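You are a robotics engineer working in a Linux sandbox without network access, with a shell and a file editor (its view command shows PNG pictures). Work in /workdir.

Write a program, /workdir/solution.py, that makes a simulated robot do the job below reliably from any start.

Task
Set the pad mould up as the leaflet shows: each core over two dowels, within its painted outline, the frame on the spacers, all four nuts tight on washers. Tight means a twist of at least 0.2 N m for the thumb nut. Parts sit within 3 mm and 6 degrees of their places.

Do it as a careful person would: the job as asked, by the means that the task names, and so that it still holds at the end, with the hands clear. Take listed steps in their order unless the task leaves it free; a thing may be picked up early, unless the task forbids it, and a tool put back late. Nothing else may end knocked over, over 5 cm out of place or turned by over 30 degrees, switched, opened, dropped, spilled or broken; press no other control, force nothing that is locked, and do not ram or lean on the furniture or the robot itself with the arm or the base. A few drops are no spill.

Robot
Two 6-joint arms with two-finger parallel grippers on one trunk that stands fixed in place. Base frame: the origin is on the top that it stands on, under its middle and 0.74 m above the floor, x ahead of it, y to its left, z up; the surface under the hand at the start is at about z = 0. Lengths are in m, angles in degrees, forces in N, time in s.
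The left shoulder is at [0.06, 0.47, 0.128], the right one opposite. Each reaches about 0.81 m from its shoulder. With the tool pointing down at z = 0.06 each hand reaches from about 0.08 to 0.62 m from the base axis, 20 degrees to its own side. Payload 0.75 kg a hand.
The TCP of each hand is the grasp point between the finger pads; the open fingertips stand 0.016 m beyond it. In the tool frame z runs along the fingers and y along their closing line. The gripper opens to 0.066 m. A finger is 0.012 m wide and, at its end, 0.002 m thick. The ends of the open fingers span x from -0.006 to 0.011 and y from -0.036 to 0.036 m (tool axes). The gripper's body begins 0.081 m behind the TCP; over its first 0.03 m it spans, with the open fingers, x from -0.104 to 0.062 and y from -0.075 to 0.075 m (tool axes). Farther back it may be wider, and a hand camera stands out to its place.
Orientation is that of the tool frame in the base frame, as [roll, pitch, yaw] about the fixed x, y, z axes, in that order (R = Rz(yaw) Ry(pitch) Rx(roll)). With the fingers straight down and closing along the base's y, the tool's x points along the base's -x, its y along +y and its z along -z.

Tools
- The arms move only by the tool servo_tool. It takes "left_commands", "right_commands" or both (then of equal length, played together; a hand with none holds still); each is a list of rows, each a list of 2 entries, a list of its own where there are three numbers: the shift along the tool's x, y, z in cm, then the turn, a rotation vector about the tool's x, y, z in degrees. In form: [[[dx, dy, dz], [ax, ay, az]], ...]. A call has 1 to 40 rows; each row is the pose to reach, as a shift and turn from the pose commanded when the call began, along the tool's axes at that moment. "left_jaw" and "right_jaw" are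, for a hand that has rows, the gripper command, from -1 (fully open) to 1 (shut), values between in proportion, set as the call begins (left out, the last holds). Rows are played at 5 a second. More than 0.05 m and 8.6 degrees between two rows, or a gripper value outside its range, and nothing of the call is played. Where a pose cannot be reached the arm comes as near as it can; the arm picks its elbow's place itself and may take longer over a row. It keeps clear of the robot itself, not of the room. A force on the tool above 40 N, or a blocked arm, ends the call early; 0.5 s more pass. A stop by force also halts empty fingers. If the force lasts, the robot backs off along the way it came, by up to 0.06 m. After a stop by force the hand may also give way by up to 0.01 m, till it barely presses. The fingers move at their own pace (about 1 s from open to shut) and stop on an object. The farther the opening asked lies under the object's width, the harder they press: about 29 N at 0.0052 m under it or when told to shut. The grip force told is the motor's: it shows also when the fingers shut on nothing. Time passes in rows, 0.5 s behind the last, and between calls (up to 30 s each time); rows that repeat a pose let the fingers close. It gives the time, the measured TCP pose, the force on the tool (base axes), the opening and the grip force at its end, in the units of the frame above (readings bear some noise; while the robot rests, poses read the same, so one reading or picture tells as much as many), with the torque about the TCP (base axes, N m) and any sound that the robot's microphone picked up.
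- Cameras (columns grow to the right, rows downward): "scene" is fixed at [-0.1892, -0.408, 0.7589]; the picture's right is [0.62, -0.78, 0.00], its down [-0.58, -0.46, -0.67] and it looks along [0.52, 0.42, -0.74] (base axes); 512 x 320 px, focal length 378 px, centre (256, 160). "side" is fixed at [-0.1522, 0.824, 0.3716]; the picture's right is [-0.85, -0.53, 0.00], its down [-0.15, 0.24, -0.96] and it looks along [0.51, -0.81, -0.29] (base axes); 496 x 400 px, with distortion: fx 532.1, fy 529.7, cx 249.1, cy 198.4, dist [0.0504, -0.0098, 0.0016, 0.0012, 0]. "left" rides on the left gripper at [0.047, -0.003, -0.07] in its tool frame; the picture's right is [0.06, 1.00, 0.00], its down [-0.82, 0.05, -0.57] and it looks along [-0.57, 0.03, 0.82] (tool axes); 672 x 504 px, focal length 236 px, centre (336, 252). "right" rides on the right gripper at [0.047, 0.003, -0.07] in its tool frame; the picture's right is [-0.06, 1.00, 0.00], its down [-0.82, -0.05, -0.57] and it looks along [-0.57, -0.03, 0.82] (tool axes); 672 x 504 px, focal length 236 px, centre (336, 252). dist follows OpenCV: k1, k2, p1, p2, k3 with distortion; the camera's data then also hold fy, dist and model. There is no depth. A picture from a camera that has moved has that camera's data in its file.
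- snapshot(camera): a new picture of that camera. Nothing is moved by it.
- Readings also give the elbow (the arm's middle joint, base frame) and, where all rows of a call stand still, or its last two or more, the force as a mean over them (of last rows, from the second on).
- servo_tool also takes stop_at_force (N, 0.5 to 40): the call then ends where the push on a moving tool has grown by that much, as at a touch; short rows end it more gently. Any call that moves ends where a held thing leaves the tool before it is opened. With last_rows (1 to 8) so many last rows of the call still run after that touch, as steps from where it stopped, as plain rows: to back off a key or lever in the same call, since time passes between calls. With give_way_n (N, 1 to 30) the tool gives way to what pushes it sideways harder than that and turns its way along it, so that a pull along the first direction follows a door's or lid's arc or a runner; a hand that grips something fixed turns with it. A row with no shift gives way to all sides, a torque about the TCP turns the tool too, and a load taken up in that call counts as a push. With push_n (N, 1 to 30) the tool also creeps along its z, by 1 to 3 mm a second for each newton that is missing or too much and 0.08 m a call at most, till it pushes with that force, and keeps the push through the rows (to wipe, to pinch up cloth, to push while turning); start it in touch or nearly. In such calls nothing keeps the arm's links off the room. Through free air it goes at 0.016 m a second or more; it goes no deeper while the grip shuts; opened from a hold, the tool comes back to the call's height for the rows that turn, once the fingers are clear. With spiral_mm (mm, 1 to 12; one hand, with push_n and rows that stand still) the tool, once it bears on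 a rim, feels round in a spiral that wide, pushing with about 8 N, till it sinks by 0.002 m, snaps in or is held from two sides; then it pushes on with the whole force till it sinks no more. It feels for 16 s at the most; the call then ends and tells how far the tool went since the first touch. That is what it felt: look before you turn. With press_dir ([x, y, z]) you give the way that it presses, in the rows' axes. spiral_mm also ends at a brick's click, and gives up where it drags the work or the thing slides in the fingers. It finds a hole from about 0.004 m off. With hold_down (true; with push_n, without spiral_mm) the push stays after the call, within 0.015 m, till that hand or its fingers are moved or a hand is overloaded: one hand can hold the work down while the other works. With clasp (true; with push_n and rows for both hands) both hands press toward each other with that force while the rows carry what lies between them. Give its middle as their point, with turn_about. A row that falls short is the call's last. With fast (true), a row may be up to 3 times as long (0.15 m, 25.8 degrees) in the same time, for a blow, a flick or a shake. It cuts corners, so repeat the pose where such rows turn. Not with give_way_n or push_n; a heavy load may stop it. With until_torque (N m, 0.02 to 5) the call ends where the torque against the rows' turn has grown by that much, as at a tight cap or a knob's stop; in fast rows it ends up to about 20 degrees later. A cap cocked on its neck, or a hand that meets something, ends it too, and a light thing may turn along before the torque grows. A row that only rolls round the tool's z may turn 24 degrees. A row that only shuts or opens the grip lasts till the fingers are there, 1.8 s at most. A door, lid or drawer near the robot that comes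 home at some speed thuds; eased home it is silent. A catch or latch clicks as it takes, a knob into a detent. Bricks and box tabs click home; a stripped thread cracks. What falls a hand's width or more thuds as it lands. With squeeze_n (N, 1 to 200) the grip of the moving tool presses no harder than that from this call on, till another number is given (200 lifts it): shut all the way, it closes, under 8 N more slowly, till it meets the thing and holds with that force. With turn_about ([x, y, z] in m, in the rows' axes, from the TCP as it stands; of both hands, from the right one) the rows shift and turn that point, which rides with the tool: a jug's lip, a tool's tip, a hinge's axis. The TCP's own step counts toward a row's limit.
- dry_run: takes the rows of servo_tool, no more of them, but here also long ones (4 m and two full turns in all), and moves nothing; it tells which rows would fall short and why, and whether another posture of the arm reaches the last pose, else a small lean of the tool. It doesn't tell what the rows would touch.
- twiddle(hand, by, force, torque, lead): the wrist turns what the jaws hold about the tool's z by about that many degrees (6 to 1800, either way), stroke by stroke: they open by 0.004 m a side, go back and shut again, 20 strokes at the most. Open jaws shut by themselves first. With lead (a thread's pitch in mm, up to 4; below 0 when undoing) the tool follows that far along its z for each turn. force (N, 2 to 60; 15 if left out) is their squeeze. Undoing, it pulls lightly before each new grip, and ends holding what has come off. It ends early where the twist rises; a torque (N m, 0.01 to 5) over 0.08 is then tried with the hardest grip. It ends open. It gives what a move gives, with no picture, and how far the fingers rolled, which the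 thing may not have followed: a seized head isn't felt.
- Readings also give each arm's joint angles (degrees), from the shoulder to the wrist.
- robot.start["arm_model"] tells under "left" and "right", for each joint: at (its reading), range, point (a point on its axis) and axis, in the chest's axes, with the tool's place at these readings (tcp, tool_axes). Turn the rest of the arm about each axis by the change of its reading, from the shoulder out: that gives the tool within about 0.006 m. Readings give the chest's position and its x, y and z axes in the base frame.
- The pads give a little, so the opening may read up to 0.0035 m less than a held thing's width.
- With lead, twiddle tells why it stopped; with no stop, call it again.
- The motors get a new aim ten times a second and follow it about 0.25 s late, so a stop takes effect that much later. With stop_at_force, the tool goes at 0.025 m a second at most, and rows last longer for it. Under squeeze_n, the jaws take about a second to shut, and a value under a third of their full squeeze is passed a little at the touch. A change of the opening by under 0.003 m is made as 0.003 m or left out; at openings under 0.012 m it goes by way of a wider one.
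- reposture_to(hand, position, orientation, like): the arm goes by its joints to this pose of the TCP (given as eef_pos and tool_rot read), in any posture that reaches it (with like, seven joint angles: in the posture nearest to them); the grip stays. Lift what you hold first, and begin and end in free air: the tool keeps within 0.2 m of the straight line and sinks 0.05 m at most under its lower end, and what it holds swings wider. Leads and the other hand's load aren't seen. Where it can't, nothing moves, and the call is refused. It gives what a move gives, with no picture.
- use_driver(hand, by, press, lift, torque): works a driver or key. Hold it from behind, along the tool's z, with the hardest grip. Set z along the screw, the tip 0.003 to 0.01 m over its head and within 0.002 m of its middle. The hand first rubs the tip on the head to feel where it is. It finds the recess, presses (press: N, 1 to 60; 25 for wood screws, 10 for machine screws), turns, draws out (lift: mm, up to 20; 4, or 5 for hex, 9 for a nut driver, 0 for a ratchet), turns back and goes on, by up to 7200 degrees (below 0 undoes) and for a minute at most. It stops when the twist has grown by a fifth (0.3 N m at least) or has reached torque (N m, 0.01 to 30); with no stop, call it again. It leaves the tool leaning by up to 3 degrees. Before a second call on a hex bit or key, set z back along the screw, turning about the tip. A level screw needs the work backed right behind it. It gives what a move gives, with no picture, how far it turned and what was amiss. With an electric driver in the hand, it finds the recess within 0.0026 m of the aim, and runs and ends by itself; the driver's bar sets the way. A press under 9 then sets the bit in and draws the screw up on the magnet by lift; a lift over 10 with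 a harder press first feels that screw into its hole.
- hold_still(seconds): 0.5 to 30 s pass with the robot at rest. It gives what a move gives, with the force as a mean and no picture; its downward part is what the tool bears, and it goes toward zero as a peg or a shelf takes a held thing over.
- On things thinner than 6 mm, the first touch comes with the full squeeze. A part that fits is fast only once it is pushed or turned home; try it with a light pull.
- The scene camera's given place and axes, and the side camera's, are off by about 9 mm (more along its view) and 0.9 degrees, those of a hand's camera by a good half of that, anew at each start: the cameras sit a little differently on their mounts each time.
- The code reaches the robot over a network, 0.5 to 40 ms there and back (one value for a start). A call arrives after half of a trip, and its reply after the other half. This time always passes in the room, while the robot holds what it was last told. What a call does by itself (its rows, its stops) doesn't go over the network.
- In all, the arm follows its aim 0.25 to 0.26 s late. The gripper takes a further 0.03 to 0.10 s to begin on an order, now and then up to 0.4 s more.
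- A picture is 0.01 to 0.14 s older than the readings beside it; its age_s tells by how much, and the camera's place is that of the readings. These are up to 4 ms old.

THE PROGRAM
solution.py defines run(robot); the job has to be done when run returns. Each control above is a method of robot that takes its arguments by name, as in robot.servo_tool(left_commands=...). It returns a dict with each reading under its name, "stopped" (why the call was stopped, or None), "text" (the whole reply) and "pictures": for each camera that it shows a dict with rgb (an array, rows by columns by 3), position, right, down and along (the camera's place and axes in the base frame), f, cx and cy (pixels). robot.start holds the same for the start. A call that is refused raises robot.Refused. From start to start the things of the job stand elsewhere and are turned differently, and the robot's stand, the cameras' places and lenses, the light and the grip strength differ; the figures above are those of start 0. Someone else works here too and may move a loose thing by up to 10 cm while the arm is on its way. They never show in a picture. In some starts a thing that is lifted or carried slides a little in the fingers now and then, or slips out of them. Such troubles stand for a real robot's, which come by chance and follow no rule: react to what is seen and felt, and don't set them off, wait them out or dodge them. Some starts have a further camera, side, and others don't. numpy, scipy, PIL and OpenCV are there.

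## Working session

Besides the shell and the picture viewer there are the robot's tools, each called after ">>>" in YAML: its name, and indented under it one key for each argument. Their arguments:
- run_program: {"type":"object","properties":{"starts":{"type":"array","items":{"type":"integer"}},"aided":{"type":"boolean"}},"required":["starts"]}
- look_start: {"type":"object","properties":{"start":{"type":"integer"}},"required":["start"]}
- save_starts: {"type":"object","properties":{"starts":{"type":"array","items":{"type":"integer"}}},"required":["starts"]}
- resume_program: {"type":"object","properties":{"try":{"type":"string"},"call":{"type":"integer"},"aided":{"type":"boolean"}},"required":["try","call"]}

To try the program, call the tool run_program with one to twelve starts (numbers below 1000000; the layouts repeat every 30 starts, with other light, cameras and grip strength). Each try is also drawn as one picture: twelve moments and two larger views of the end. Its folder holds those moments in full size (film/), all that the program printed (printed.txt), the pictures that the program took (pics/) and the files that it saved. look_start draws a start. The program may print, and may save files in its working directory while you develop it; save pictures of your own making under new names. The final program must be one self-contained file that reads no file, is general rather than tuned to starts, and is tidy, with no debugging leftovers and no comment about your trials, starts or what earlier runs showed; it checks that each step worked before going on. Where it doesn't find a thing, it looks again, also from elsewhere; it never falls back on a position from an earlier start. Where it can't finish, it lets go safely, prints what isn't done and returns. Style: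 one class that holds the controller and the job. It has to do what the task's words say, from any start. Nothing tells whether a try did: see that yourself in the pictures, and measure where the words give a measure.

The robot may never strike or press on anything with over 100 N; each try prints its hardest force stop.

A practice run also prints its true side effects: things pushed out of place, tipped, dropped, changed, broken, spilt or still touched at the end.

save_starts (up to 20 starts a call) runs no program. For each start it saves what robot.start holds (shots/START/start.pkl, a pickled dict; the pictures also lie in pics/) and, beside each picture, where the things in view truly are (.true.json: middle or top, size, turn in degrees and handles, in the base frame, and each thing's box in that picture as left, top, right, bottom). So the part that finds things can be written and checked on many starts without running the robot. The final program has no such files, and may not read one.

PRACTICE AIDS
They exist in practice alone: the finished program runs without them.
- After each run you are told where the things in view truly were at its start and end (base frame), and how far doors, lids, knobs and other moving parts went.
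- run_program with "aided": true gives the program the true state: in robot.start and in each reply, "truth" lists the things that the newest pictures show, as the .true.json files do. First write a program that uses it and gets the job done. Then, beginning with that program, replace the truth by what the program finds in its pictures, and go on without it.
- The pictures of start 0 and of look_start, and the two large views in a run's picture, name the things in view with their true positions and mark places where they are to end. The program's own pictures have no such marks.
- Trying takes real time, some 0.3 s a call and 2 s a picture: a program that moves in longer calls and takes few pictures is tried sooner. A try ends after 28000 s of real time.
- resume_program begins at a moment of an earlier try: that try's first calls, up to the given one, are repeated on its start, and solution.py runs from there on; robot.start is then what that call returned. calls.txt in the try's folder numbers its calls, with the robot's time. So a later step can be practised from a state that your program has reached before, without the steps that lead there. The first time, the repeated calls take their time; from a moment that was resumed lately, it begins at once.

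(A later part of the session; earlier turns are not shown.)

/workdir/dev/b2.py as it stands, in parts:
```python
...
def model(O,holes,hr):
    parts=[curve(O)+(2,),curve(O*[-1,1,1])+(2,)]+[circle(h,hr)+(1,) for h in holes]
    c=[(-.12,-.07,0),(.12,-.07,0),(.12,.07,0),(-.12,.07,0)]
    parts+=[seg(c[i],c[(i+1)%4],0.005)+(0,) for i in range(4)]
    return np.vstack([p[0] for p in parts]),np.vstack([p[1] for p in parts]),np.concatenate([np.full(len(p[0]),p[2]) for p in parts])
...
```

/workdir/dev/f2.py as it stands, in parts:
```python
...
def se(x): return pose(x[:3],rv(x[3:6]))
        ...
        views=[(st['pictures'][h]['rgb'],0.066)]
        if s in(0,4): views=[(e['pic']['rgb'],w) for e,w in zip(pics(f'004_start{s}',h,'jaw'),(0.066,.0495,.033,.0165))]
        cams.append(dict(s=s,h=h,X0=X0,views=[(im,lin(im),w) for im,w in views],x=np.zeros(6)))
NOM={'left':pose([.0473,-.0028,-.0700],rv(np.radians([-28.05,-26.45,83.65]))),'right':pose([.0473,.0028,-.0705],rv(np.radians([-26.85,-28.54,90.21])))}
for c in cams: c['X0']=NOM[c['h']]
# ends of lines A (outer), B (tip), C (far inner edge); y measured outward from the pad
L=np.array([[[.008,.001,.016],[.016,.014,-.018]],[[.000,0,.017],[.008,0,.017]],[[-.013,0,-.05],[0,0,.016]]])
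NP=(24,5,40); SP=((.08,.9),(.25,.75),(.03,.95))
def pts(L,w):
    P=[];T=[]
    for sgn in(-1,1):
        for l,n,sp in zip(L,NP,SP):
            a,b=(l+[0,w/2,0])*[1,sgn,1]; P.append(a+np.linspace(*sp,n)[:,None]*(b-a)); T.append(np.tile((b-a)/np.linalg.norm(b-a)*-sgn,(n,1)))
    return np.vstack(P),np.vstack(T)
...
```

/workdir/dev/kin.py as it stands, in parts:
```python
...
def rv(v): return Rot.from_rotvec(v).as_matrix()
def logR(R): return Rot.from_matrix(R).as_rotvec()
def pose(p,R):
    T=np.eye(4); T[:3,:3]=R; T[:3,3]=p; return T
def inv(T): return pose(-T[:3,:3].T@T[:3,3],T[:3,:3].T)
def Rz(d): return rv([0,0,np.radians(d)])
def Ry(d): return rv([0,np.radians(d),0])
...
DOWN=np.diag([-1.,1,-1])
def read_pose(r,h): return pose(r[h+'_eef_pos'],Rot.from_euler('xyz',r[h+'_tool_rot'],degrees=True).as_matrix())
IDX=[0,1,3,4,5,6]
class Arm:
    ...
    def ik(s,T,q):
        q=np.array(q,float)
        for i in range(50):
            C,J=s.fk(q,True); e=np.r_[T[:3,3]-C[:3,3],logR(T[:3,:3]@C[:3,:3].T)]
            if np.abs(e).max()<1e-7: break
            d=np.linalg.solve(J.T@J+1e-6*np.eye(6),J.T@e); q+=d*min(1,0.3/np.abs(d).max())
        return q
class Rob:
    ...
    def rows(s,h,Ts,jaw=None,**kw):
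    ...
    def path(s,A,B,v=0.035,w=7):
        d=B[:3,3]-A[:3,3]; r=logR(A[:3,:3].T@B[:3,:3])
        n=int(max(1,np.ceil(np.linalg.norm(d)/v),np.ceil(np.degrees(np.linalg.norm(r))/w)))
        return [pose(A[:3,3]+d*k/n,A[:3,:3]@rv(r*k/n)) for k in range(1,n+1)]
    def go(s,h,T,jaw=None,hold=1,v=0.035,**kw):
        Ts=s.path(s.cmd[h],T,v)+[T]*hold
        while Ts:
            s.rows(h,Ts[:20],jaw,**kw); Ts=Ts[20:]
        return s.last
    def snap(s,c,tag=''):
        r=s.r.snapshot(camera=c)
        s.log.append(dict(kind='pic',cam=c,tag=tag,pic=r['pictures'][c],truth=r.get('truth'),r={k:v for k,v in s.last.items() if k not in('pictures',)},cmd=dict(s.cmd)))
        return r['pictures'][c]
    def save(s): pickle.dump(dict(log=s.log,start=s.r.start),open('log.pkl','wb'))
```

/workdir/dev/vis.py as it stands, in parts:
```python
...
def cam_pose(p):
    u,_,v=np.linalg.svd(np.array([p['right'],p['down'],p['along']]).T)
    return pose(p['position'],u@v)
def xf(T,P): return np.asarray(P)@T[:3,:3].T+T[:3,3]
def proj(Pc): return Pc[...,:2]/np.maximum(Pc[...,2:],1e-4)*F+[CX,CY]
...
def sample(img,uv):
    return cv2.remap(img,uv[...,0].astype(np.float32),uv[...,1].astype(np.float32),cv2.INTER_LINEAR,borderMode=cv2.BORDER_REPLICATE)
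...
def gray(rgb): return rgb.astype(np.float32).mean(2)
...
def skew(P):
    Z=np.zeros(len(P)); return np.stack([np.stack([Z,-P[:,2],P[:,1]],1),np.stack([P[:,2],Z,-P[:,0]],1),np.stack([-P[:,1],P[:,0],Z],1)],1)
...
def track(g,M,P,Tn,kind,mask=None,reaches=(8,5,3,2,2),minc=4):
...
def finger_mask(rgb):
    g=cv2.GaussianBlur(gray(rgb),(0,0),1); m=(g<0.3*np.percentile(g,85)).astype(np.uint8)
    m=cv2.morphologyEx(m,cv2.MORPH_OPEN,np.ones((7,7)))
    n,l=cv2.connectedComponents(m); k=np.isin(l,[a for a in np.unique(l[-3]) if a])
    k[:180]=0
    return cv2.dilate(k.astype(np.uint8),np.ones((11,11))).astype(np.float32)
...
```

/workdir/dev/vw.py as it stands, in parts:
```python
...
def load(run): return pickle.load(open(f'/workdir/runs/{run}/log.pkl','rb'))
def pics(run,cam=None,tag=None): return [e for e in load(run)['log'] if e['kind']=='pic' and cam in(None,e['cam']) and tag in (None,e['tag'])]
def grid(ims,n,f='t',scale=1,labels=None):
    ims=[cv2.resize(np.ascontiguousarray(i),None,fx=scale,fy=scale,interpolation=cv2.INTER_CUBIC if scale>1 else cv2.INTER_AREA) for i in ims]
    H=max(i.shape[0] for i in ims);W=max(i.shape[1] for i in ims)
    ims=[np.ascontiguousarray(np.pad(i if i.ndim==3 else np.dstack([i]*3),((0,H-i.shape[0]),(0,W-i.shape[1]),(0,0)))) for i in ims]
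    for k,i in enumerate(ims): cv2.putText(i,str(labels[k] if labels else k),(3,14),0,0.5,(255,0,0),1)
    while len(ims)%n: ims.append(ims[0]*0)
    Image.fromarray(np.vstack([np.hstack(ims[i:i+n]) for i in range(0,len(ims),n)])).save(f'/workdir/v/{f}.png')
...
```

View /workdir/v/t.png

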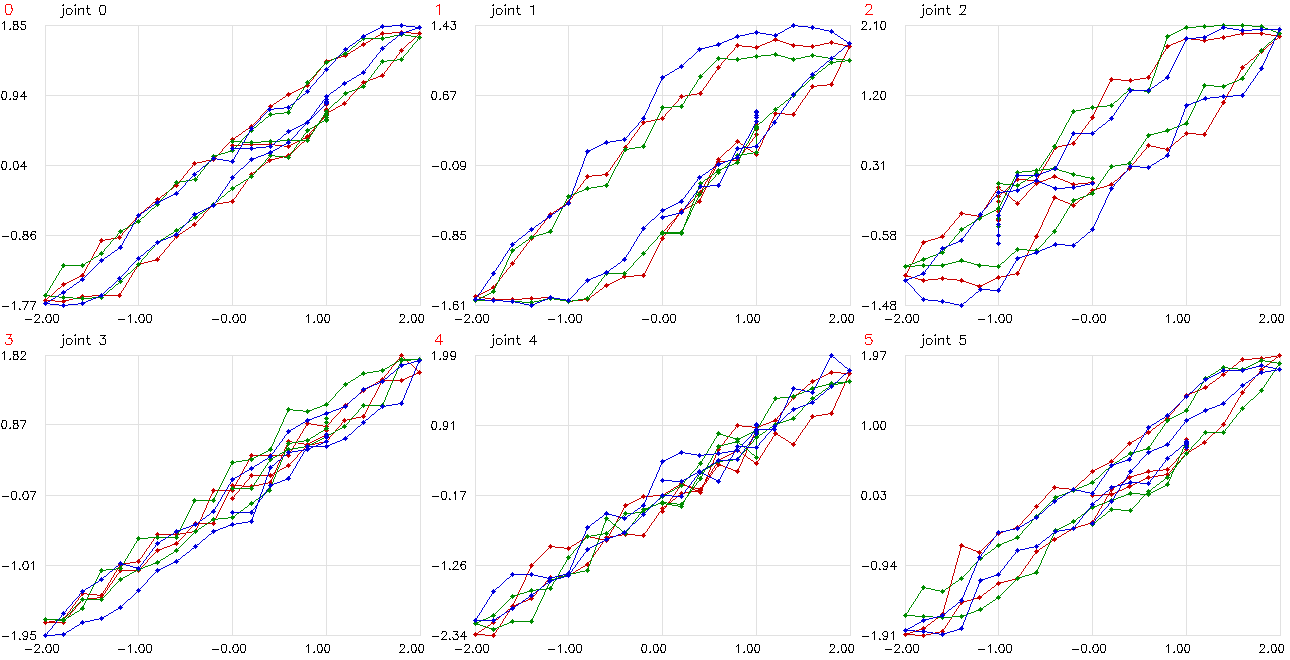

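```bash
cd /workdir/dev; cat > b4.py <<'E'
from vis import *; from vw import *; from b2 import model
import sys
O,holes,hr,_=pickle.load(open('base_2.2_0.0006.pkl','rb'))
holes=np.array([(-.047,.024,0),(-.045,-.018,0),(.047,.024,0),(.045,-.018,0)]); O[:,1]+=0.00008; O[:,0]+=0
P,Tn,k=model(O,holes,0.0055)
def lin(rgb): return 150*(gray(rgb)/150)**2.2
def fit(rgb,C,B):
    g=gray(rgb); m=finger_mask(rgb); best=None; gl=lin(rgb)
    rid=g-cv2.medianBlur(g.astype(np.uint8),11); dt=cv2.distanceTransform((rid<20).astype(np.uint8),cv2.DIST_L2,3)
    cands=[]
    for a in np.arange(-8,8.1,1):
      for c in np.arange(-8,8.1,1):
        M=inv(C@pose([0,0,0],rv(np.radians([a,c,0]))))@B; uv=proj(xf(M,P[:192]))
        v=(uv[:,0]>0)&(uv[:,0]<671)&(uv[:,1]>0)&(uv[:,1]<503)&(sample(m,uv[None])[0]==0)
        cands.append((np.maximum(0,5-sample(dt,uv[None])[0][v]).sum(),M))
    cands.sort(key=lambda x:-x[0])
    for _,M in cands[:4]:
        try: M,inf=track(gl,M,P,Tn,k,m,reaches=(12,8,5,3,2,2))
        except Exception as x: continue
        if best is None or inf['good']>best[1]['good']: best=(M,inf)
    if best and best[1]['good']>120 and best[1]['good']>0.7*best[1]['vis']: return best
if __name__=='__main__':
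  E=[]
  for run in sys.argv[1:]:
    L=load(run); b=[t for t in L['start']['truth'] if t['name']=='mould base'][0]
    B=pose([b['centre'][0],b['centre'][1],0.021],Rz(b['yaw'])); n=0
    for e in pics(run,None,'base'):
        r=fit(e['pic']['rgb'],cam_pose(e['pic']),B)
        if r: E.append(dict(M=r[0],H=r[1]['H'],B=B,run=run,h=e['cam'],C=cam_pose(e['pic']),r=e['r'],cmd=e['cmd'],i=n))
        n+=1
    print(run,len(E),n)
  pickle.dump(E,open('kin.pkl','wb'))
E
python3 b4.py 005_start7 005_start12 005_start15 004_start0 004_start4
python3 - <<'E'
s=open('f2.py').read()
s=s.replace("if s in(0,4): views=[(e['pic']['rgb'],w) for e,w in zip(pics(f'004_start{s}',h,'jaw'),(0.066,.0495,.033,.0165))]",
"if s in(7,12,15): views=[(e['pic']['rgb'],w) for e,w in zip(pics(f'005_start{s}',h,'jaw'),0.066*(1-np.arange(7)/8))]; print([e['r'][h+'_width'] for e in pics(f'005_start{s}',h,'jaw')])")
s=s[:s.index('ims=[]')]+'''
for c in cams:
    if len(c['views'])>1:
        out=[]
        for ok,t,n,w in c['obs']:
            f=lambda dw:((t-proj(xf(inv(c['X0']@se(c['x'])),pts(L,w+dw[0]*1e-3)[0]+[0,dw[1]*1e-3,0])))*n).sum(1)[ok]
            s=least_squares(f,[0.,0.],loss='cauchy',f_scale=.3); out.append([*s.x,np.median(np.abs(s.fun))])
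        print(c['s'],c['h'],*np.array(out).T)
'''
open('f3.py','w').write(s)
E
python3 f3.py | tail -20 | cut -c1-200
```

```text
005_start7 98 98
005_start12 194 98
005_start15 292 98
004_start0 326 36
004_start4 359 36
1 0.17884048406182773 [[[8.6, 0.7, 16.0], [15.4, 16.0, -18.0]], [[0.0, 0.0, 14.6], [8.0, 0.0, 14.5]], [[-24.8, 6.7, -50.0], [-0.8, 0.1, 16.0]]]
2 0.17318144723256 [[[8.3, 0.6, 16.0], [15.1, 15.9, -18.0]], [[0.0, 0.0, 14.3], [8.0, 0.0, 14.3]], [[-24.9, 6.7, -50.0], [-0.8, 0.0, 16.0]]]
3 0.16760798783773478 [[[8.3, 0.6, 16.0], [15.1, 15.9, -18.0]], [[0.0, 0.0, 14.3], [8.0, 0.0, 14.3]], [[-24.9, 6.7, -50.0], [-0.8, 0.0, 16.0]]]
4 0.16230191300750046 [[[8.3, 0.6, 16.0], [15.1, 15.8, -18.0]], [[0.0, 0.0, 14.3], [8.0, 0.0, 14.3]], [[-24.9, 6.7, -50.0], [-0.8, 0.0, 16.0]]]
5 0.08588274484569763 [[[8.3, 1.1, 16.0], [15.1, 16.1, -18.0]], [[0.0, 0.0, 14.9], [8.0, 0.0, 14.9]], [[-25.3, 6.7, -50.0], [-1.0, -0.1, 16.0]]]
6 0.08416119410939454 [[[8.3, 1.0, 16.0], [15.1, 16.1, -18.0]], [[0.0, 0.0, 14.8], [8.0, 0.0, 14.8]], [[-25.2, 6.7, -50.0], [-0.9, -0.2, 16.0]]]
7 0.08340479925228667 [[[8.3, 1.0, 16.0], [15.1, 16.1, -18.0]], [[0.0, 0.0, 14.8], [8.0, 0.0, 14.8]], [[-25.2, 6.7, -50.0], [-0.8, -0.2, 16.0]]]
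mean [-0.32 -0.02 -0.01 -0.01 -0.02  0.02] std [3.49 3.26 6.67 0.27 0.4  0.36] max [ 9.13  7.23 13.23  0.73  0.93  1.16]
0 left [-5.15  3.01  8.26  0.01 -0.51 -0.69]
0 right [ 2.47 -3.36 -8.35  0.57 -0.63 -0.24]
4 left [ 1.78 -0.3   2.82  0.06  0.04  0.07]
4 right [-3.64 -3.07 -6.21  0.11  0.03 -0.1 ]
[0.04 0.04 0.06 0.05 0.04 0.05 0.06 0.05 0.05 0.04 0.03 0.04 0.05 0.04 0.25 0.29 0.06 0.04 0.05 0.04 0.06 0.05 0.05 0.05 0.22 0.21 0.05 0.05 0.05 0.05 0.25 0.22 0.07
 0.05 0.06 0.05 0.09 0.03 0.05 0.04 0.05 0.04 0.05 0.05 0.05 0.04 0.06 0.04 0.04 0.04 0.05 0.04 0.05 0.05 0.06 0.04 0.05 0.05 0.06 0.05]
7 left [ 0.02  0.25 -0.51 -0.28 -0.05  0.18 -0.57] [ 0.04  0.02  0.01 -0.   -0.01 -0.02 -0.03] [0.06 0.07 0.08 0.08 0.08 0.07 0.1 ]
7 right [ 0.01  0.25 -0.53 -0.29 -0.06  0.17 -0.6 ] [-0.04 -0.02 -0.01  0.01  0.02  0.02  0.03] [0.05 0.05 0.05 0.06 0.07 0.09 0.1 ]
12 left [ 0.03  0.27 -0.5  -0.26 -0.05  0.19 -0.58] [ 0.04  0.02  0.01 -0.   -0.01 -0.02 -0.03] [0.06 0.05 0.05 0.05 0.07 0.08 0.07]
12 right [-0.15  0.1   0.35 -0.4  -0.15  0.09  0.34] [-0.04 -0.03 -0.02 -0.    0.    0.02  0.02] [0.05 0.05 0.05 0.06 0.05 0.06 0.08]
15 left [ 0.07  0.28 -0.48 -0.26 -0.02  0.2  -0.57] [ 0.04  0.02  0.   -0.   -0.01 -0.02 -0.03] [0.07 0.07 0.07 0.07 0.08 0.11 0.12]
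15 right [-0.16  0.09  0.35 -0.41 -0.15  0.11  0.36] [-0.05 -0.03 -0.02 -0.01 -0.    0.01  0.  ] [0.06 0.06 0.07 0.08 0.08 0.09 0.11]
```

```bash
cd /workdir/dev; sed -i "s|0.066\*(1-np.arange(7)/8))\]; print.*|[e['r'][h+'_width'] for e in pics(f'005_start{s}',h,'jaw')][:7])]; print([e['r'][h+'_width'] for e in pics(f'005_start{s}',h,'jaw')])|" f3.py; python3 f3.py | cut -c1-200 | sed -n '1,4p;14,19p;22,30p'; cat > k3.py <<'E'
from vis import *; from vw import *
from scipy.optimize import least_squares
np.set_printoptions(precision=2,suppress=True,linewidth=170)
def se(x): return pose(x[:3],rv(x[3:6]))
E=pickle.load(open('kin.pkl','rb')); Lf,cams=pickle.load(open('fing.pkl','rb')); XC={(s,h):X for s,h,X in cams}
NOM={'left':pose([.0473,-.0028,-.0700],rv(np.radians([-28.05,-26.45,83.65]))),'right':pose([.0473,.0028,-.0705],rv(np.radians([-26.85,-28.54,90.21])))}
D={}
for run in ('005_start7','005_start12','005_start15','004_start0','004_start4'):
  st=load(run)['start']; s=int(run[9:])
  for h in ('left','right'):
    X=[x for x in E if x['run']==run and x['h']==h]; arm=Arm(st,h)
    rel=[inv(read_pose(x['r'],h))@x['C'] for x in X]
    X0=pose(np.mean([r[:3,3] for r in rel],0),Rot.from_matrix([r[:3,:3] for r in rel]).mean().as_matrix())
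    for x in X:
        x['Tc']=x['C']@inv(X0); x['Tr']=read_pose(x['r'],h); x['Tt']=x['B']@inv(x['M'])@inv(XC[s,h])
        x['q']=arm.ik(x['Tc'],np.radians(x['r'][h+'_joint angles'])[IDX]); x['qc']=arm.ik(x['cmd'][h],x['q'])
    D[run,h]=(arm,X,X0,XC[s,h])
def dif(A,B): return np.r_[(A[:3,3]-B[:3,3])*1000,np.degrees(logR(A[:3,:3]@B[:3,:3].T))]
if __name__=='__main__':
  for (run,h),(arm,X,X0,XX) in D.items():
    if run<'005': continue
    print(run,h,X0[:3,3]*1000)
    if h=='left':
        S=[x for x in X if x['i']<23]
        print('  sweep true-cam',np.std([dif(x['Tt'],x['Tc']) for x in S],0),'true-read',np.std([dif(x['Tt'],x['Tr']) for x in S],0))
    S=[x for x in X if x['i']>=23]; d=np.array([dif(x['Tt'],x['Tc']) for x in S]); print('  all',d.mean(0),d.std(0))
E
python3 k3.py
```

```text
[0.066, 0.0581, 0.049, 0.041, 0.0331, 0.025, 0.0161, 0.066]
[0.066, 0.0581, 0.049, 0.041, 0.0331, 0.025, 0.0161, 0.0658]
[0.066, 0.058, 0.0489, 0.0411, 0.033, 0.025, 0.0161, 0.066]
[0.066, 0.058, 0.0499, 0.0411, 0.033, 0.025, 0.0169, 0.066]
7 0.06287905899010676 [[[8.3, 1.0, 16.0], [15.1, 16.0, -18.0]], [[0.0, 0.0, 14.8], [8.0, 0.0, 14.8]], [[-24.9, 6.5, -50.0], [-0.8, -0.3, 16.0]]]
mean [-0.32 -0.02 -0.01 -0.01 -0.02  0.02] std [3.46 3.25 6.65 0.27 0.39 0.35] max [ 9.08  7.23 13.19  0.72  0.92  1.16]
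0 left [-5.1   2.97  8.24 -0.01 -0.53 -0.7 ]
0 right [ 2.42 -3.34 -8.32  0.59 -0.61 -0.24]
4 left [ 1.79 -0.31  2.83  0.05  0.04  0.07]
4 right [-3.61 -3.08 -6.19  0.11  0.02 -0.1 ]
7 left [ 0.03 -0.06  0.03  0.03 -0.07  0.03 -0.07] [ 0.04  0.02  0.01 -0.   -0.02 -0.02 -0.03] [0.06 0.05 0.05 0.06 0.07 0.06 0.08]
7 right [ 0.04 -0.06  0.03  0.04 -0.07  0.03 -0.07] [-0.04 -0.02 -0.01  0.01  0.01  0.01  0.02] [0.04 0.05 0.04 0.06 0.06 0.09 0.1 ]
12 left [-0.01 -0.01  0.1  -0.09 -0.    0.02 -0.07] [ 0.04  0.02  0.01 -0.   -0.01 -0.01 -0.03] [0.05 0.05 0.05 0.06 0.07 0.08 0.07]
12 right [-0.01 -0.01  0.09 -0.1  -0.   -0.01  0.09] [-0.03 -0.02 -0.01  0.    0.01  0.02  0.02] [0.05 0.04 0.04 0.04 0.04 0.05 0.07]
15 left [-0.02 -0.04 -0.01  0.09  0.1  -0.09 -0.08] [ 0.04  0.02  0.   -0.   -0.01 -0.02 -0.03] [0.05 0.07 0.06 0.05 0.07 0.09 0.09]
15 right [-0.06 -0.05  0.06  0.07  0.08 -0.1   0.01] [-0.04 -0.02 -0.01  0.01  0.01  0.02  0.01] [0.05 0.04 0.06 0.06 0.07 0.07 0.08]
005_start7 left [ 47.78  -2.99 -69.96]
  sweep true-cam [0.22 0.19 0.12 0.04 0.04 0.03] true-read [0.22 0.1  0.13 0.05 0.03 0.04]
  all [-1.1  -4.36  0.22 -1.35 -0.2   0.38] [1.5  0.63 0.98 0.3  0.27 0.24]
005_start7 right [ 47.71   2.84 -70.44]
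  all [ 1.94  0.88 -0.95 -0.99 -1.24 -0.8 ] [0.72 0.54 0.97 0.41 0.29 0.32]
005_start12 left [ 47.36  -3.21 -69.63]
  sweep true-cam [0.17 0.21 0.26 0.1  0.09 0.03] true-read [0.13 0.18 0.23 0.1  0.1  0.04]
  all [ 6.06  6.23 -0.78  5.03 -2.09 -3.33] [3.35 2.01 3.76 0.58 1.01 0.82]
005_start12 right [ 47.01   2.43 -70.42]
  all [-3.79  9.26 -2.39  1.49 -2.12  1.53] [1.52 0.8  2.43 0.36 0.28 0.48]
005_start15 left [ 47.85  -3.1  -69.91]
  sweep true-cam [0.14 0.16 0.13 0.08 0.02 0.04] true-read [0.13 0.13 0.15 0.09 0.04 0.04]
  all [-1.82 -3.28 -0.33 -1.16 -0.23  3.13] [1.52 1.05 1.28 0.7  0.53 0.3 ]
005_start15 right [ 47.59   2.55 -70.63]
  all [ 1.67  0.7  -1.53 -1.39 -1.74  2.22] [1.02 0.82 1.62 0.35 0.53 0.31]
```

```bash
cd /workdir/dev; cat > k4.py <<'E'
from k3 import *
def feats(arm,x):
    q=x['q']; T,J=arm.fk(q,True); wrist=T[:3,3]-T[:3,2]*0.2
    Jw=J[:3]+np.cross(J[3:].T,wrist-T[:3,3]).T
    g=np.array([0,0,-1.]); tw=Jw.T@g; tt=J[:3].T@g
    # world-frame pose error (translation at TCP, rotation) per unit parameter
    Fs={}
    Fs['off']=(J,np.radians([3]*6))
    Fs['grav']=(np.c_[J[:,1]*tw[1],J[:,2]*tw[2],J[:,3]*tt[3],J[:,4]*tt[4]],[.05,.05,.1,.1])
    R=T[:3,:3]; Z=np.zeros((3,3))
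    Fs['toolrot']=(np.r_[Z,R],np.radians([3]*3)); Fs['tooltr']=(np.r_[R,Z],[.002]*3)
    Fs['wtr']=(np.r_[np.eye(3),Z],[.005]*3); Fs['wrot']=(np.r_[Z,np.eye(3)],np.radians([2]*3))
    sh=arm.pt[1]; Fs['stand']=(np.r_[np.cross(np.eye(3),T[:3,3]-sh).T,np.eye(3)],np.radians([1]*3))
    Fs['lash']=(J*np.tanh((x['qc']-q)/0.002),np.radians([.5]*6))
    Fs['soft']=(J*(x['qc']-q),[.5]*6)
    Fs['scale']=(J*(q-arm.at),[.02]*6)
    Fs['sin']=(np.c_[J*np.sin(q),J*np.cos(q)],[.02]*12)
    b=x['B'][:3,3]; Fs['base']=(np.r_[np.c_[np.eye(3),np.cross([0,0,1],T[:3,3]-b)],np.c_[Z,[0,0,1]]],[.0003,.0003,.002,.005])
    return Fs
def fit(arm,X,names,w=(.3e-3,np.radians(.08))):
    A=[];y=[]
    for x in X:
        Fs=feats(arm,x); A.append(np.hstack([Fs[n][0]*np.array(Fs[n][1]) for n in names])); sg=np.concatenate([Fs[n][1] for n in names])
        d=dif(x['Tt'],x['Tr']); y.append(np.r_[d[:3]/1000,np.radians(d[3:])])
    W=np.repeat(1/np.array(w),3); A=np.array(A)*W[:,None]; y=np.array(y)*W
    Af=A.reshape(-1,A.shape[2]); p=np.linalg.solve(Af.T@Af+np.eye(len(sg)),Af.T@y.ravel())
    r=(y-A@p)/W; return p*sg,np.r_[np.sqrt((r[:,:3]**2).mean())*1000,np.degrees(np.sqrt((r[:,3:]**2).mean()))],r
if __name__=='__main__':
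  for names in (['off'],['off','grav'],['off','toolrot'],['off','tooltr'],['off','wtr'],['off','stand'],['off','lash'],['off','soft'],['off','scale'],['off','sin'],['off','grav','toolrot','tooltr'],['off','grav','wtr','stand'],['off','grav','toolrot','tooltr','wtr','stand'],['off','grav','toolrot','tooltr','wtr','stand','lash'],['off','grav','toolrot','tooltr','wtr','stand','sin']):
    print('%-50s'%'+'.join(names),*[fit(arm,[x for x in X if x['i']>=22],names+['base'])[1] for (run,h),(arm,X,X0,XX) in D.items() if run>'005'])
E
python3 k4.py
```

```text
off                                                [0.6  0.17] [0.68 0.15] [0.91 0.18] [0.77 0.17] [0.81 0.21] [0.8  0.13]
off+grav                                           [0.59 0.16] [0.64 0.16] [0.91 0.17] [0.69 0.13] [0.8  0.21] [0.78 0.14]
off+toolrot                                        [0.6  0.12] [0.68 0.12] [0.91 0.17] [0.76 0.17] [0.82 0.16] [0.81 0.13]
off+tooltr                                         [0.58 0.16] [0.65 0.15] [0.91 0.17] [0.77 0.17] [0.8  0.21] [0.78 0.14]
off+wtr                                            [0.6  0.17] [0.68 0.15] [0.89 0.17] [0.76 0.17] [0.81 0.21] [0.8  0.13]
off+stand                                          [0.62 0.16] [0.63 0.15] [0.85 0.17] [0.76 0.17] [0.83 0.2 ] [0.76 0.14]
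off+lash                                           [0.59 0.16] [0.68 0.15] [0.91 0.17] [0.75 0.17] [0.81 0.21] [0.72 0.15]
off+soft                                           [0.59 0.16] [0.64 0.15] [0.89 0.17] [0.62 0.13] [0.81 0.21] [0.74 0.14]
off+scale                                          [0.58 0.16] [0.64 0.16] [0.92 0.17] [0.67 0.16] [0.8  0.22] [0.78 0.13]
off+sin                                            [0.56 0.16] [0.63 0.16] [0.91 0.17] [0.63 0.13] [0.79 0.21] [0.71 0.14]
off+grav+toolrot+tooltr                            [0.58 0.12] [0.61 0.12] [0.91 0.16] [0.67 0.13] [0.8  0.16] [0.77 0.13]
off+grav+wtr+stand                                 [0.6  0.15] [0.58 0.15] [0.83 0.15] [0.66 0.13] [0.81 0.2 ] [0.74 0.14]
off+grav+toolrot+tooltr+wtr+stand                  [0.57 0.12] [0.54 0.12] [0.82 0.14] [0.63 0.12] [0.79 0.16] [0.72 0.12]
off+grav+toolrot+tooltr+wtr+stand+lash             [0.57 0.12] [0.52 0.12] [0.81 0.14] [0.62 0.12] [0.79 0.15] [0.65 0.13]
off+grav+toolrot+tooltr+wtr+stand+sin              [0.54 0.12] [0.5  0.11] [0.78 0.14] [0.56 0.11] [0.77 0.15] [0.65 0.13]
```

```bash
cd /workdir/dev; cat > k5.py <<'E'
from k4 import *
def fit2(arm,X,names,ref='Tr',vs=.5):
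    A=[];y=[];Ws=[];Cv=[]
    for x in X:
        Fs=feats(arm,x); A.append(np.hstack([Fs[n][0]*np.array(Fs[n][1]) for n in names])); sg=np.concatenate([Fs[n][1] for n in names])
        d=dif(x['Tt'],x[ref]); y.append(np.r_[d[:3]/1000,np.radians(d[3:])])
        R=x['B'][:3,:3]; r=x['Tt'][:3,3]-x['B'][:3,3]; G=np.block([[R,-skew(r[None])[0]@R],[0*R,R]])
        C=G@np.linalg.inv(x['H'])@G.T*vs**2; Cv.append(np.sqrt(np.diag(C)))
        Ws.append(np.linalg.inv(np.linalg.cholesky(C+np.diag([.2e-3]*3+[.0008]*3)**2)))
    A=np.array(A);y=np.array(y);Ws=np.array(Ws); Af=(Ws@A).reshape(-1,A.shape[2]); yf=(Ws@y[...,None]).ravel()
    p=np.linalg.solve(Af.T@Af+np.eye(len(sg)),Af.T@yf)
    return p*sg,np.sqrt(((yf-Af@p)**2).mean()),y-A@p,np.array(Cv)
if __name__=='__main__':
  for ref in('Tr','Tc'):
   for names in (['off'],['off','grav'],['off','toolrot'],['off','tooltr'],['off','wtr'],['off','stand'],['off','lash'],['off','soft'],['off','scale'],['off','sin'],['off','grav','toolrot','tooltr'],['off','grav','toolrot','tooltr','wtr','stand'],['off','grav','toolrot','tooltr','wtr','stand','lash'],['off','grav','toolrot','tooltr','wtr','stand','sin']):
    print(ref,'%-45s'%'+'.join(names),np.array([fit2(arm,[x for x in X if x['i']>=22],names+['base'],ref)[1] for (run,h),(arm,X,X0,XX) in D.items() if run>'005']))
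  K=np.r_[[1000]*3,[57.3]*3]
  for (run,h),(arm,X,X0,XX) in D.items():
    p,c,r,Cv=fit2(arm,[x for x in X if x['i']>=22 or run<'005'],['off','grav','toolrot','tooltr','base'],'Tr')
    print(run,h,'off',np.degrees(p[:6]),'g',p[6:10]*57.3,'tr',np.degrees(p[10:13]),'tt',p[13:16]*1000,'b',p[16:19]*1000,round(p[19]*57.3,2),'\n      res',r.std(0)*K,'vis',np.median(Cv,0)*K)
E
python3 k5.py
```

```text
Tr off                                           [1.73 1.53 1.55 2.51 1.85 1.4 ]
Tr off+grav                                      [1.65 1.46 1.53 2.12 1.77 1.34]
Tr off+toolrot                                   [1.38 1.39 1.51 2.47 1.43 1.36]
Tr off+tooltr                                    [1.58 1.45 1.55 2.51 1.71 1.32]
Tr off+wtr                                       [1.72 1.52 1.49 2.48 1.84 1.4 ]
Tr off+stand                                     [1.61 1.5  1.42 2.49 1.77 1.38]
Tr off+lash                                      [1.69 1.49 1.53 2.44 1.83 1.37]
Tr off+soft                                      [1.69 1.48 1.5  1.94 1.81 1.38]
Tr off+scale                                     [1.66 1.44 1.59 2.35 1.78 1.32]
Tr off+sin                                       [1.64 1.41 1.57 2.   1.77 1.25]
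Tr off+grav+toolrot+tooltr                       [1.29 1.29 1.5  2.07 1.36 1.24]
Tr off+grav+toolrot+tooltr+wtr+stand             [1.28 1.21 1.2  1.9  1.33 1.09]
Tr off+grav+toolrot+tooltr+wtr+stand+lash        [1.27 1.18 1.18 1.87 1.32 1.04]
Tr off+grav+toolrot+tooltr+wtr+stand+sin         [1.24 1.17 1.17 1.64 1.31 1.  ]
Tc off                                           [1.98 1.63 1.68 2.5  2.09 1.42]
Tc off+grav                                      [1.9  1.57 1.63 2.15 2.01 1.32]
Tc off+toolrot                                   [1.5  1.35 1.58 2.42 1.57 1.37]
Tc off+tooltr                                    [1.69 1.55 1.52 2.48 1.85 1.27]
Tc off+wtr                                       [1.97 1.62 1.63 2.47 2.09 1.42]
Tc off+stand                                     [1.84 1.58 1.6  2.45 1.97 1.37]
Tc off+lash                                      [1.89 1.58 1.66 2.44 2.04 1.32]
Tc off+soft                                      [1.92 1.59 1.62 1.98 2.04 1.36]
Tc off+scale                                     [1.88 1.55 1.66 2.29 2.02 1.29]
Tc off+sin                                       [1.83 1.5  1.63 2.02 1.99 1.24]
Tc off+grav+toolrot+tooltr                       [1.29 1.27 1.44 2.12 1.38 1.22]
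Tc off+grav+toolrot+tooltr+wtr+stand             [1.29 1.13 1.17 1.92 1.36 1.08]
Tc off+grav+toolrot+tooltr+wtr+stand+lash        [1.28 1.11 1.16 1.9  1.35 1.04]
Tc off+grav+toolrot+tooltr+wtr+stand+sin         [1.26 1.09 1.13 1.7  1.33 0.98]
005_start7 left off [ 0.27 -0.01  0.05  0.66 -1.23  0.07] g [ 0.01 -0.37 -0.09 -0.48] tr [ 0.21 -0.09 -0.07] tt [ 0.1  -0.18  0.85] b [-0.59  1.15  0.69] 0.37 
      res [0.61 0.33 0.73 0.16 0.1  0.1 ] vis [0.38 0.24 0.32 0.08 0.11 0.05]
005_start7 right off [ 0.46  0.7  -0.11 -1.69  0.01  0.63] g [-0.52 -0.23 -0.69 -0.82] tr [-0.18  0.03  0.63] tt [-0.05  0.08  0.48] b [0.18 0.59 2.01] -0.05 
      res [0.47 0.43 0.98 0.18 0.09 0.09] vis [0.41 0.24 0.37 0.08 0.12 0.05]
005_start12 left off [ 1.01  0.76 -0.14 -5.08  1.9  -0.83] g [-0.77 -0.02  0.16 -0.82] tr [0.09 0.05 0.84] tt [-0.59  0.27  0.1 ] b [ 1.82 -3.56  0.23] -0.22 
      res [0.79 0.76 1.2  0.19 0.22 0.08] vis [0.35 0.38 0.42 0.13 0.09 0.06]
005_start12 right off [ 1.31 -0.27  3.39 -1.24 -2.34 -0.24] g [  1.19 -12.02   1.06  -0.26] tr [ 0.01 -0.1  -0.23] tt [0.66 0.33 0.64] b [-0.31 -0.87 -1.21] -0.26 
      res [0.48 0.47 0.96 0.18 0.13 0.09] vis [0.45 0.3  0.47 0.11 0.09 0.07]
005_start15 left off [ 0.32 -0.16 -0.07  0.41 -1.36  1.39] g [ 0.15  0.92 -0.48 -0.86] tr [ 0.23 -0.15 -1.39] tt [0.23 0.12 0.29] b [-0.87  1.29  0.46] 0.67 
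      res [0.93 0.49 0.92 0.19 0.17 0.11] vis [0.41 0.25 0.35 0.08 0.13 0.05]
005_start15 right off [ 0.5   0.63 -0.03 -1.76  0.35 -0.91] g [-0.44 -0.67 -0.02 -0.03] tr [-0.06 -0.07 -0.91] tt [-0.07  0.24  1.12] b [0.19 0.4  1.9 ] 0.22 
      res [0.66 0.57 1.06 0.16 0.13 0.09] vis [0.62 0.34 0.52 0.1  0.14 0.06]
004_start0 left off [ 2.09  0.62  2.02 -4.74 -1.21 -0.7 ] g [-0.03 -7.94 -5.12  3.3 ] tr [0.14 0.03 0.7 ] tt [-0.13 -0.06  0.15] b [ 0.24 -0.6   0.47] 1.22 
      res [0.39 0.32 0.22 0.07 0.05 0.06] vis [0.1  0.16 0.08 0.09 0.05 0.03]
004_start0 right off [-0.59  0.15 -1.12  1.24  0.28 -0.95] g [-0.79  3.71  1.83  1.3 ] tr [-0.21  0.05 -0.95] tt [-0.01 -0.16  0.37] b [-0.14 -0.39 -0.37] 0.61 
      res [0.4  0.39 0.59 0.14 0.11 0.08] vis [0.35 0.25 0.32 0.09 0.09 0.07]
004_start4 left off [ 0.6  -0.61 -0.17 -0.03 -1.92  0.41] g [0.45 2.3  1.8  1.57] tr [ 0.19 -0.06 -0.41] tt [ 0.   -0.02 -0.2 ] b [-0.45  0.42 -0.25] 1.06 
      res [0.29 0.2  0.13 0.04 0.07 0.04] vis [0.18 0.12 0.1  0.06 0.1  0.03]
004_start4 right off [-0.46  0.33 -0.01  0.14  0.82  0.  ] g [-0.41  0.58  2.3   0.68] tr [-0.28  0.04  0.  ] tt [-0.05 -0.28 -1.59] b [0.16 0.21 1.21] 0.65 
      res [0.63 0.24 0.73 0.14 0.14 0.11] vis [0.35 0.18 0.32 0.07 0.1  0.05]
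```

```bash
cd /workdir; cat > solution.py <<'E'
import sys; sys.path.insert(0,'/workdir/dev')
from kin import *
def run(robot):
    R=Rob(robot); rng=np.random.default_rng(0)
    tr={t['name']:t for t in robot.start['truth']}
    b=np.array(tr['mould base']['centre']); 
    R.go('right',pose([0.3,-0.3,0.2],DOWN))
    h='left'; A=R.arm[h]
    T=pose([b[0],b[1],0.11],Rz(-40)@DOWN); R.go(h,T,hold=3)
    def tag(t): R.log[-1]['tag']=t
    def sh(T,x=0,y=0,z=0): return pose(T[:3,3]+[x,y,z],T[:3,:3])
    for i in range(12): R.rows(h,[T]); tag('zero1')
    for i in range(8): R.rows(h,[T]*6); tag('zero6')
    for hold in (0,3,8):
      for i in range(8):
        R.rows(h,[sh(T,z=z) for z in (0.01,0.02,0.02,0.013,0.006,0)]+[T]*hold); tag('rep%d'%hold)
    for i in range(8):
        R.rows(h,[sh(T,z=z) for z in (0.01,0.02,0.02)]+[sh(T,z=z) for z in np.linspace(0.018,0,19)]); tag('slow')
    for i in range(8):
        R.rows(h,[sh(T,z=z) for z in (0.01,0.02,0.02,0.013,0.006,0)]); tag('hs0')
        R.last=robot.hold_still(seconds=1); R.log.append(dict(kind='move',tag='hs1',h=h,cmd=R.cmd[h],r=R.last))
    for n,ys in (('left pad core',(-90,0)),('right pad core',(0,60)),('clamp frame',(-60,0,60))):
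        c=np.array(tr[n]['centre'])
        for y in ys:
            R.go(h,pose([c[0],c[1],0.2],Rz(y)@DOWN),hold=2); R.snap(h,n)
            R.go(h,pose([c[0],c[1],0.11],Rz(y)@DOWN),hold=2); R.snap(h,n)
    R.go(h,pose([0.35,0.15,0.2],Rz(-60)@Ry(-20)@DOWN),hold=2); R.snap(h,'leaf')
    R.go(h,pose([0.3,0.3,0.25],Rz(0)@DOWN),hold=2)
    h='right'
    for p in ([0.36,-0.18,0.25],[0.3,-0.18,0.2],[0.42,-0.2,0.15],[0.42,-0.2,0.08],[0.33,-0.2,0.07],[0.25,-0.15,0.07],[0.33,-0.3,0.07]):
        R.go(h,pose(p,DOWN),hold=2); R.snap(h,'parts')
    T=pose([0.3,-0.38,0.05],DOWN); R.go(h,T,jaw=1,hold=2)
    r=R.rows(h,[sh(T,z=-0.002*k) for k in range(1,25)],stop_at_force=4); print({k:v for k,v in r.items() if 'left' not in k and k not in('text','truth','pictures')})
    r=R.rows(h,[R.cmd[h]]*3); print(r['right_eef_pos'],r['right_wrist_force'])
    r=R.rows(h,[R.cmd[h]]*10,push_n=5); print({k:v for k,v in r.items() if 'left' not in k and k not in('text','truth','pictures')})
    r=R.rows(h,[R.cmd[h]]*3); print(r['right_eef_pos'],r['right_wrist_force'])
    r=R.rows(h,[R.cmd[h]]*5,push_n=5,spiral_mm=3); print({k:v for k,v in r.items() if 'left' not in k and k not in('text','truth','pictures')})
    r=R.rows(h,[R.cmd[h]]*3); print(r['right_eef_pos'],r['right_wrist_force'])
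    r=R.rows(h,[sh(R.cmd[h],z=0.03)]*3); print(r['right_eef_pos'],r['right_wrist_force'])
    R.save()
E
```

```text
(no output)
```

>>> run_program:
  starts: [15]
  aided: true

```text
start 15: the program ran to its end; ended at 232 s after 123 calls; force stops 0; side effects: none; picture: runs/006_start15/film.png
truly, at the start (base frame, m): mould base middle [0.285, 0.089, 0.029], turned -91.0 degrees; left pad core middle [0.269, 0.327, 0.026], turned -180.0 degrees; right pad core middle [0.241, 0.431, 0.026], turned -82.0 degrees; clamp frame middle [0.407, 0.395, 0.032], turned -90.0 degrees; dowel pin middle [0.479, -0.272, 0.022], turned -43.0 degrees; spacer sleeve middle [0.413, -0.142, 0.014], turned -143.0 degrees; thick washer middle [0.323, -0.099, 0.018], turned 90.0 degrees; dowel pin middle [0.355, -0.208, 0.022], turned 90.0 degrees; spacer sleeve middle [0.309, -0.06, 0.009], turned 151.0 degrees; thick washer middle [0.323, -0.153, 0.018], turned 90.0 degrees; dowel pin middle [0.487, -0.079, 0.022], turned -42.0 degrees; spacer sleeve middle [0.241, -0.143, 0.014], turned 128.0 degrees; thick washer middle [0.323, -0.207, 0.018], turned 90.0 degrees; dowel pin middle [0.288, -0.13, 0.022], turned 147.0 degrees; spacer sleeve middle [0.396, -0.281, 0.014], turned -61.0 degrees; thick washer middle [0.323, -0.261, 0.018], turned 90.0 degrees
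truly, at the end (base frame, m): mould base middle [0.285, 0.089, 0.029], turned -91.0 degrees; left pad core middle [0.269, 0.327, 0.026], turned -180.0 degrees; right pad core middle [0.241, 0.431, 0.026], turned -82.0 degrees; clamp frame middle [0.407, 0.395, 0.032], turned -90.0 degrees; dowel pin middle [0.479, -0.272, 0.022], turned -43.0 degrees; spacer sleeve middle [0.413, -0.142, 0.014], turned -143.0 degrees; thick washer middle [0.323, -0.099, 0.018], turned 90.0 degrees; dowel pin middle [0.355, -0.208, 0.022], turned 90.0 degrees; spacer sleeve middle [0.309, -0.06, 0.009], turned 151.0 degrees; thick washer middle [0.323, -0.153, 0.018], turned 90.0 degrees; dowel pin middle [0.487, -0.079, 0.022], turned -42.0 degrees; spacer sleeve middle [0.241, -0.143, 0.014], turned 128.0 degrees; thick washer middle [0.323, -0.207, 0.018], turned 90.0 degrees; dowel pin middle [0.288, -0.13, 0.022], turned 147.0 degrees; spacer sleeve middle [0.396, -0.281, 0.014], turned -61.0 degrees; thick washer middle [0.323, -0.261, 0.018], turned 90.0 degrees
STOPPED stopped in row 5 (right hand): the force on the tool changed by as much as was asked; the commanded pose now lies on the row's line, as far along as the tool got
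{'stopped': "stopped in row 5 (right hand): the force on the tool changed by as much as was asked; the commanded pose now lies on the row's line, as far along as the tool got", 'time_s': 206.8, 'right_eef_pos': [0.3001, -0.3787, 0.0454], 'right_tool_rot': [-180.0, 0.1, 179.9], 'right_wrist_force': [-1.8, -1.8, -4.5], 'right_ft_torque': [0.09, -0.08, 0.09], 'right_width': 0.0, 'right_finger_force': 17.6, 'right_joint angles': [20.8, -6.9, 0.0, 135.7, 0.0, 51.2, 20.9], 'right_elbow': [0.0812, -0.4618, 0.433], "right joints allow a turn about the tool's z of": [150.0, -190.0], 'chest position': [-0.0, 0.0, 0.128], 'chest axes': [[1.0, 0.0, 0.0], [0.0, 1.0, 0.0], [0.0, 0.0, 1.0]], 'stopped in row 5 (right hand)': "the force on the tool changed by as much as was asked; the commanded pose now lies on the row's line, as far along as the tool got"}
[0.3009, -0.3785, 0.0456] [0.6, -0.1, -1.4]
{'stopped': None, 'time_s': 210.5, 'right_eef_pos': [0.3062, -0.3761, 0.0304], 'right_tool_rot': [179.5, 1.3, 179.9], 'right_wrist_force': [1.2, 0.4, 4.2], 'right_mean force': [0.8, -0.12, 3.12], 'right_ft_torque': [-0.05, 0.09, -0.01], 'right_width': 0.0, 'right_finger_force': 17.5, 'right_joint angles': [20.9, -4.4, 0.0, 136.6, 0.0, 46.4, 20.9], 'right_elbow': [0.0942, -0.4571, 0.4321], "right joints allow a turn about the tool's z of": [150.0, -190.0], 'chest position': [-0.0, 0.0, 0.128], 'chest axes': [[1.0, 0.0, 0.0], [0.0, 1.0, 0.0], [0.0, 0.0, 1.0]]}
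[0.306, -0.3762, 0.0301] [1.7, 0.1, 4.6]
{'stopped': None, 'time_s': 230.2, 'right_eef_pos': [0.3061, -0.3761, 0.0167], 'right_tool_rot': [179.3, 1.6, -178.9], 'right_wrist_force': [-1.4, 2.2, 2.6], 'right_mean force': [-0.22, -0.11, 8.6], 'right_ft_torque': [0.0, -0.03, -0.05], 'right_width': 0.0, 'right_finger_force': 18.1, 'right_joint angles': [20.8, -2.4, 0.0, 137.9, 0.3, 42.8, 19.4], 'right_elbow': [0.104, -0.4528, 0.4301], "right joints allow a turn about the tool's z of": [150.0, -190.0], 'the right tool went since the first touch': [-0.0002, 0.0001, 0.0001], 'chest position': [-0.0, 0.0, 0.128], 'chest axes': [[1.0, 0.0, 0.0], [0.0, 1.0, 0.0], [0.0, 0.0, 1.0]]}
[0.3061, -0.3761, 0.0167] [-0.9, 1.8, 4.3]
[0.3006, -0.379, 0.0403] [-0.9, 0.2, -6.2]
```

```bash
cd /workdir/dev; head -c 1500 ../runs/006_start15/printed.txt; python3 -c "
from vis import *; from vw import *
np.set_printoptions(precision=2,suppress=True,linewidth=170)
L=load('006_start15')['log']
for t in ('zero1','zero6','rep0','rep3','rep8','slow','hs0','hs1'):
    E=[e for e in L if e.get('tag')==t]; d=np.array([(read_pose(e['r'],'left')[:3,3]-e['cmd'][:3,3])*1000 for e in E]); a=np.degrees([logR(read_pose(e['r'],'left')[:3,:3]@e['cmd'][:3,:3].T) for e in E])
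    print(t,d.mean(0),d.std(0),a.std(0)); 
    if t in('zero1','zero6','rep3'): print(d.T)
P=pics('006_start15')
grid([P[i]['pic']['rgb'] for i in (1,3,5,8,11,14,15,19)],2,labels=[P[i]['tag'] for i in (1,3,5,8,11,14,15,19)])
"
```

```text
STOPPED stopped in row 5 (right hand): the force on the tool changed by as much as was asked; the commanded pose now lies on the row's line, as far along as the tool got
{'stopped': "stopped in row 5 (right hand): the force on the tool changed by as much as was asked; the commanded pose now lies on the row's line, as far along as the tool got", 'time_s': 206.8, 'right_eef_pos': [0.3001, -0.3787, 0.0454], 'right_tool_rot': [-180.0, 0.1, 179.9], 'right_wrist_force': [-1.8, -1.8, -4.5], 'right_ft_torque': [0.09, -0.08, 0.09], 'right_width': 0.0, 'right_finger_force': 17.6, 'right_joint angles': [20.8, -6.9, 0.0, 135.7, 0.0, 51.2, 20.9], 'right_elbow': [0.0812, -0.4618, 0.433], "right joints allow a turn about the tool's z of": [150.0, -190.0], 'chest position': [-0.0, 0.0, 0.128], 'chest axes': [[1.0, 0.0, 0.0], [0.0, 1.0, 0.0], [0.0, 0.0, 1.0]], 'stopped in row 5 (right hand)': "the force on the tool changed by as much as was asked; the commanded pose now lies on the row's line, as far along as the tool got"}
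[0.3009, -0.3785, 0.0456] [0.6, -0.1, -1.4]
{'stopped': None, 'time_s': 210.5, 'right_eef_pos': [0.3062, -0.3761, 0.0304], 'right_tool_rot': [179.5, 1.3, 179.9], 'right_wrist_force': [1.2, 0.4, 4.2], 'right_mean force': [0.8, -0.12, 3.12], 'right_ft_torque': [-0.05, 0.09, -0.01], 'right_width': 0.0, 'right_finger_force': 17.5, 'right_joint angles': [20.9, -4.4, 0.0, 136.6, 0.0, 46.4, 20.9], 'right_elbow': [0.0942, -0.4571, 0.4321], "right joints allow a turn about the toolzero1 [ 3.02  0.62 -2.63] [0.29 0.1  0.15] [0.   0.   0.04]
[[ 3.5  3.4  3.3  3.2  3.1  3.1  3.   2.8  2.8  2.7  2.7  2.6]
 [ 0.4  0.5  0.5  0.6  0.6  0.7  0.7  0.6  0.7  0.7  0.7  0.7]
 [-2.8 -2.8 -2.8 -2.8 -2.7 -2.7 -2.7 -2.5 -2.5 -2.5 -2.4 -2.4]]
zero6 [ 1.94  1.16 -1.95] [0.36 0.42 0.22] [0.13 0.01 0.13]
[[ 2.5  2.3  2.1  2.   1.9  1.8  1.6  1.3]
 [ 0.8  0.9  0.9  1.   1.   1.   1.6  2.1]
 [-2.3 -2.3 -2.  -1.9 -1.8 -1.7 -1.9 -1.7]]
rep0 [ 2.09 -0.47  6.09] [0.34 0.41 0.45] [0.09 0.06 0.05]
rep3 [ 1.4  -0.62  5.26] [0.22 0.23 0.86] [0.05 0.03 0.  ]
[[ 1.6  1.3  1.6  1.6  1.4  1.4  1.4  0.9]
 [-0.7 -0.2 -0.8 -0.9 -0.7 -0.6 -0.8 -0.3]
 [ 4.7  4.4  6.3  6.3  5.8  5.1  5.7  3.8]]
rep8 [ 0.93 -0.44  4.65] [0.28 0.35 0.48] [0.07 0.04 0.  ]
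slow [ 0.86 -1.02  5.9 ] [0.09 0.35 0.61] [0.08 0.04 0.  ]
hs0 [ 0.89 -1.15  5.35] [0.3  0.4  0.56] [0.06 0.05 0.  ]
hs1 [ 0.79 -0.95  4.86] [0.28 0.35 0.49] [0.04 0.05 0.03]
```

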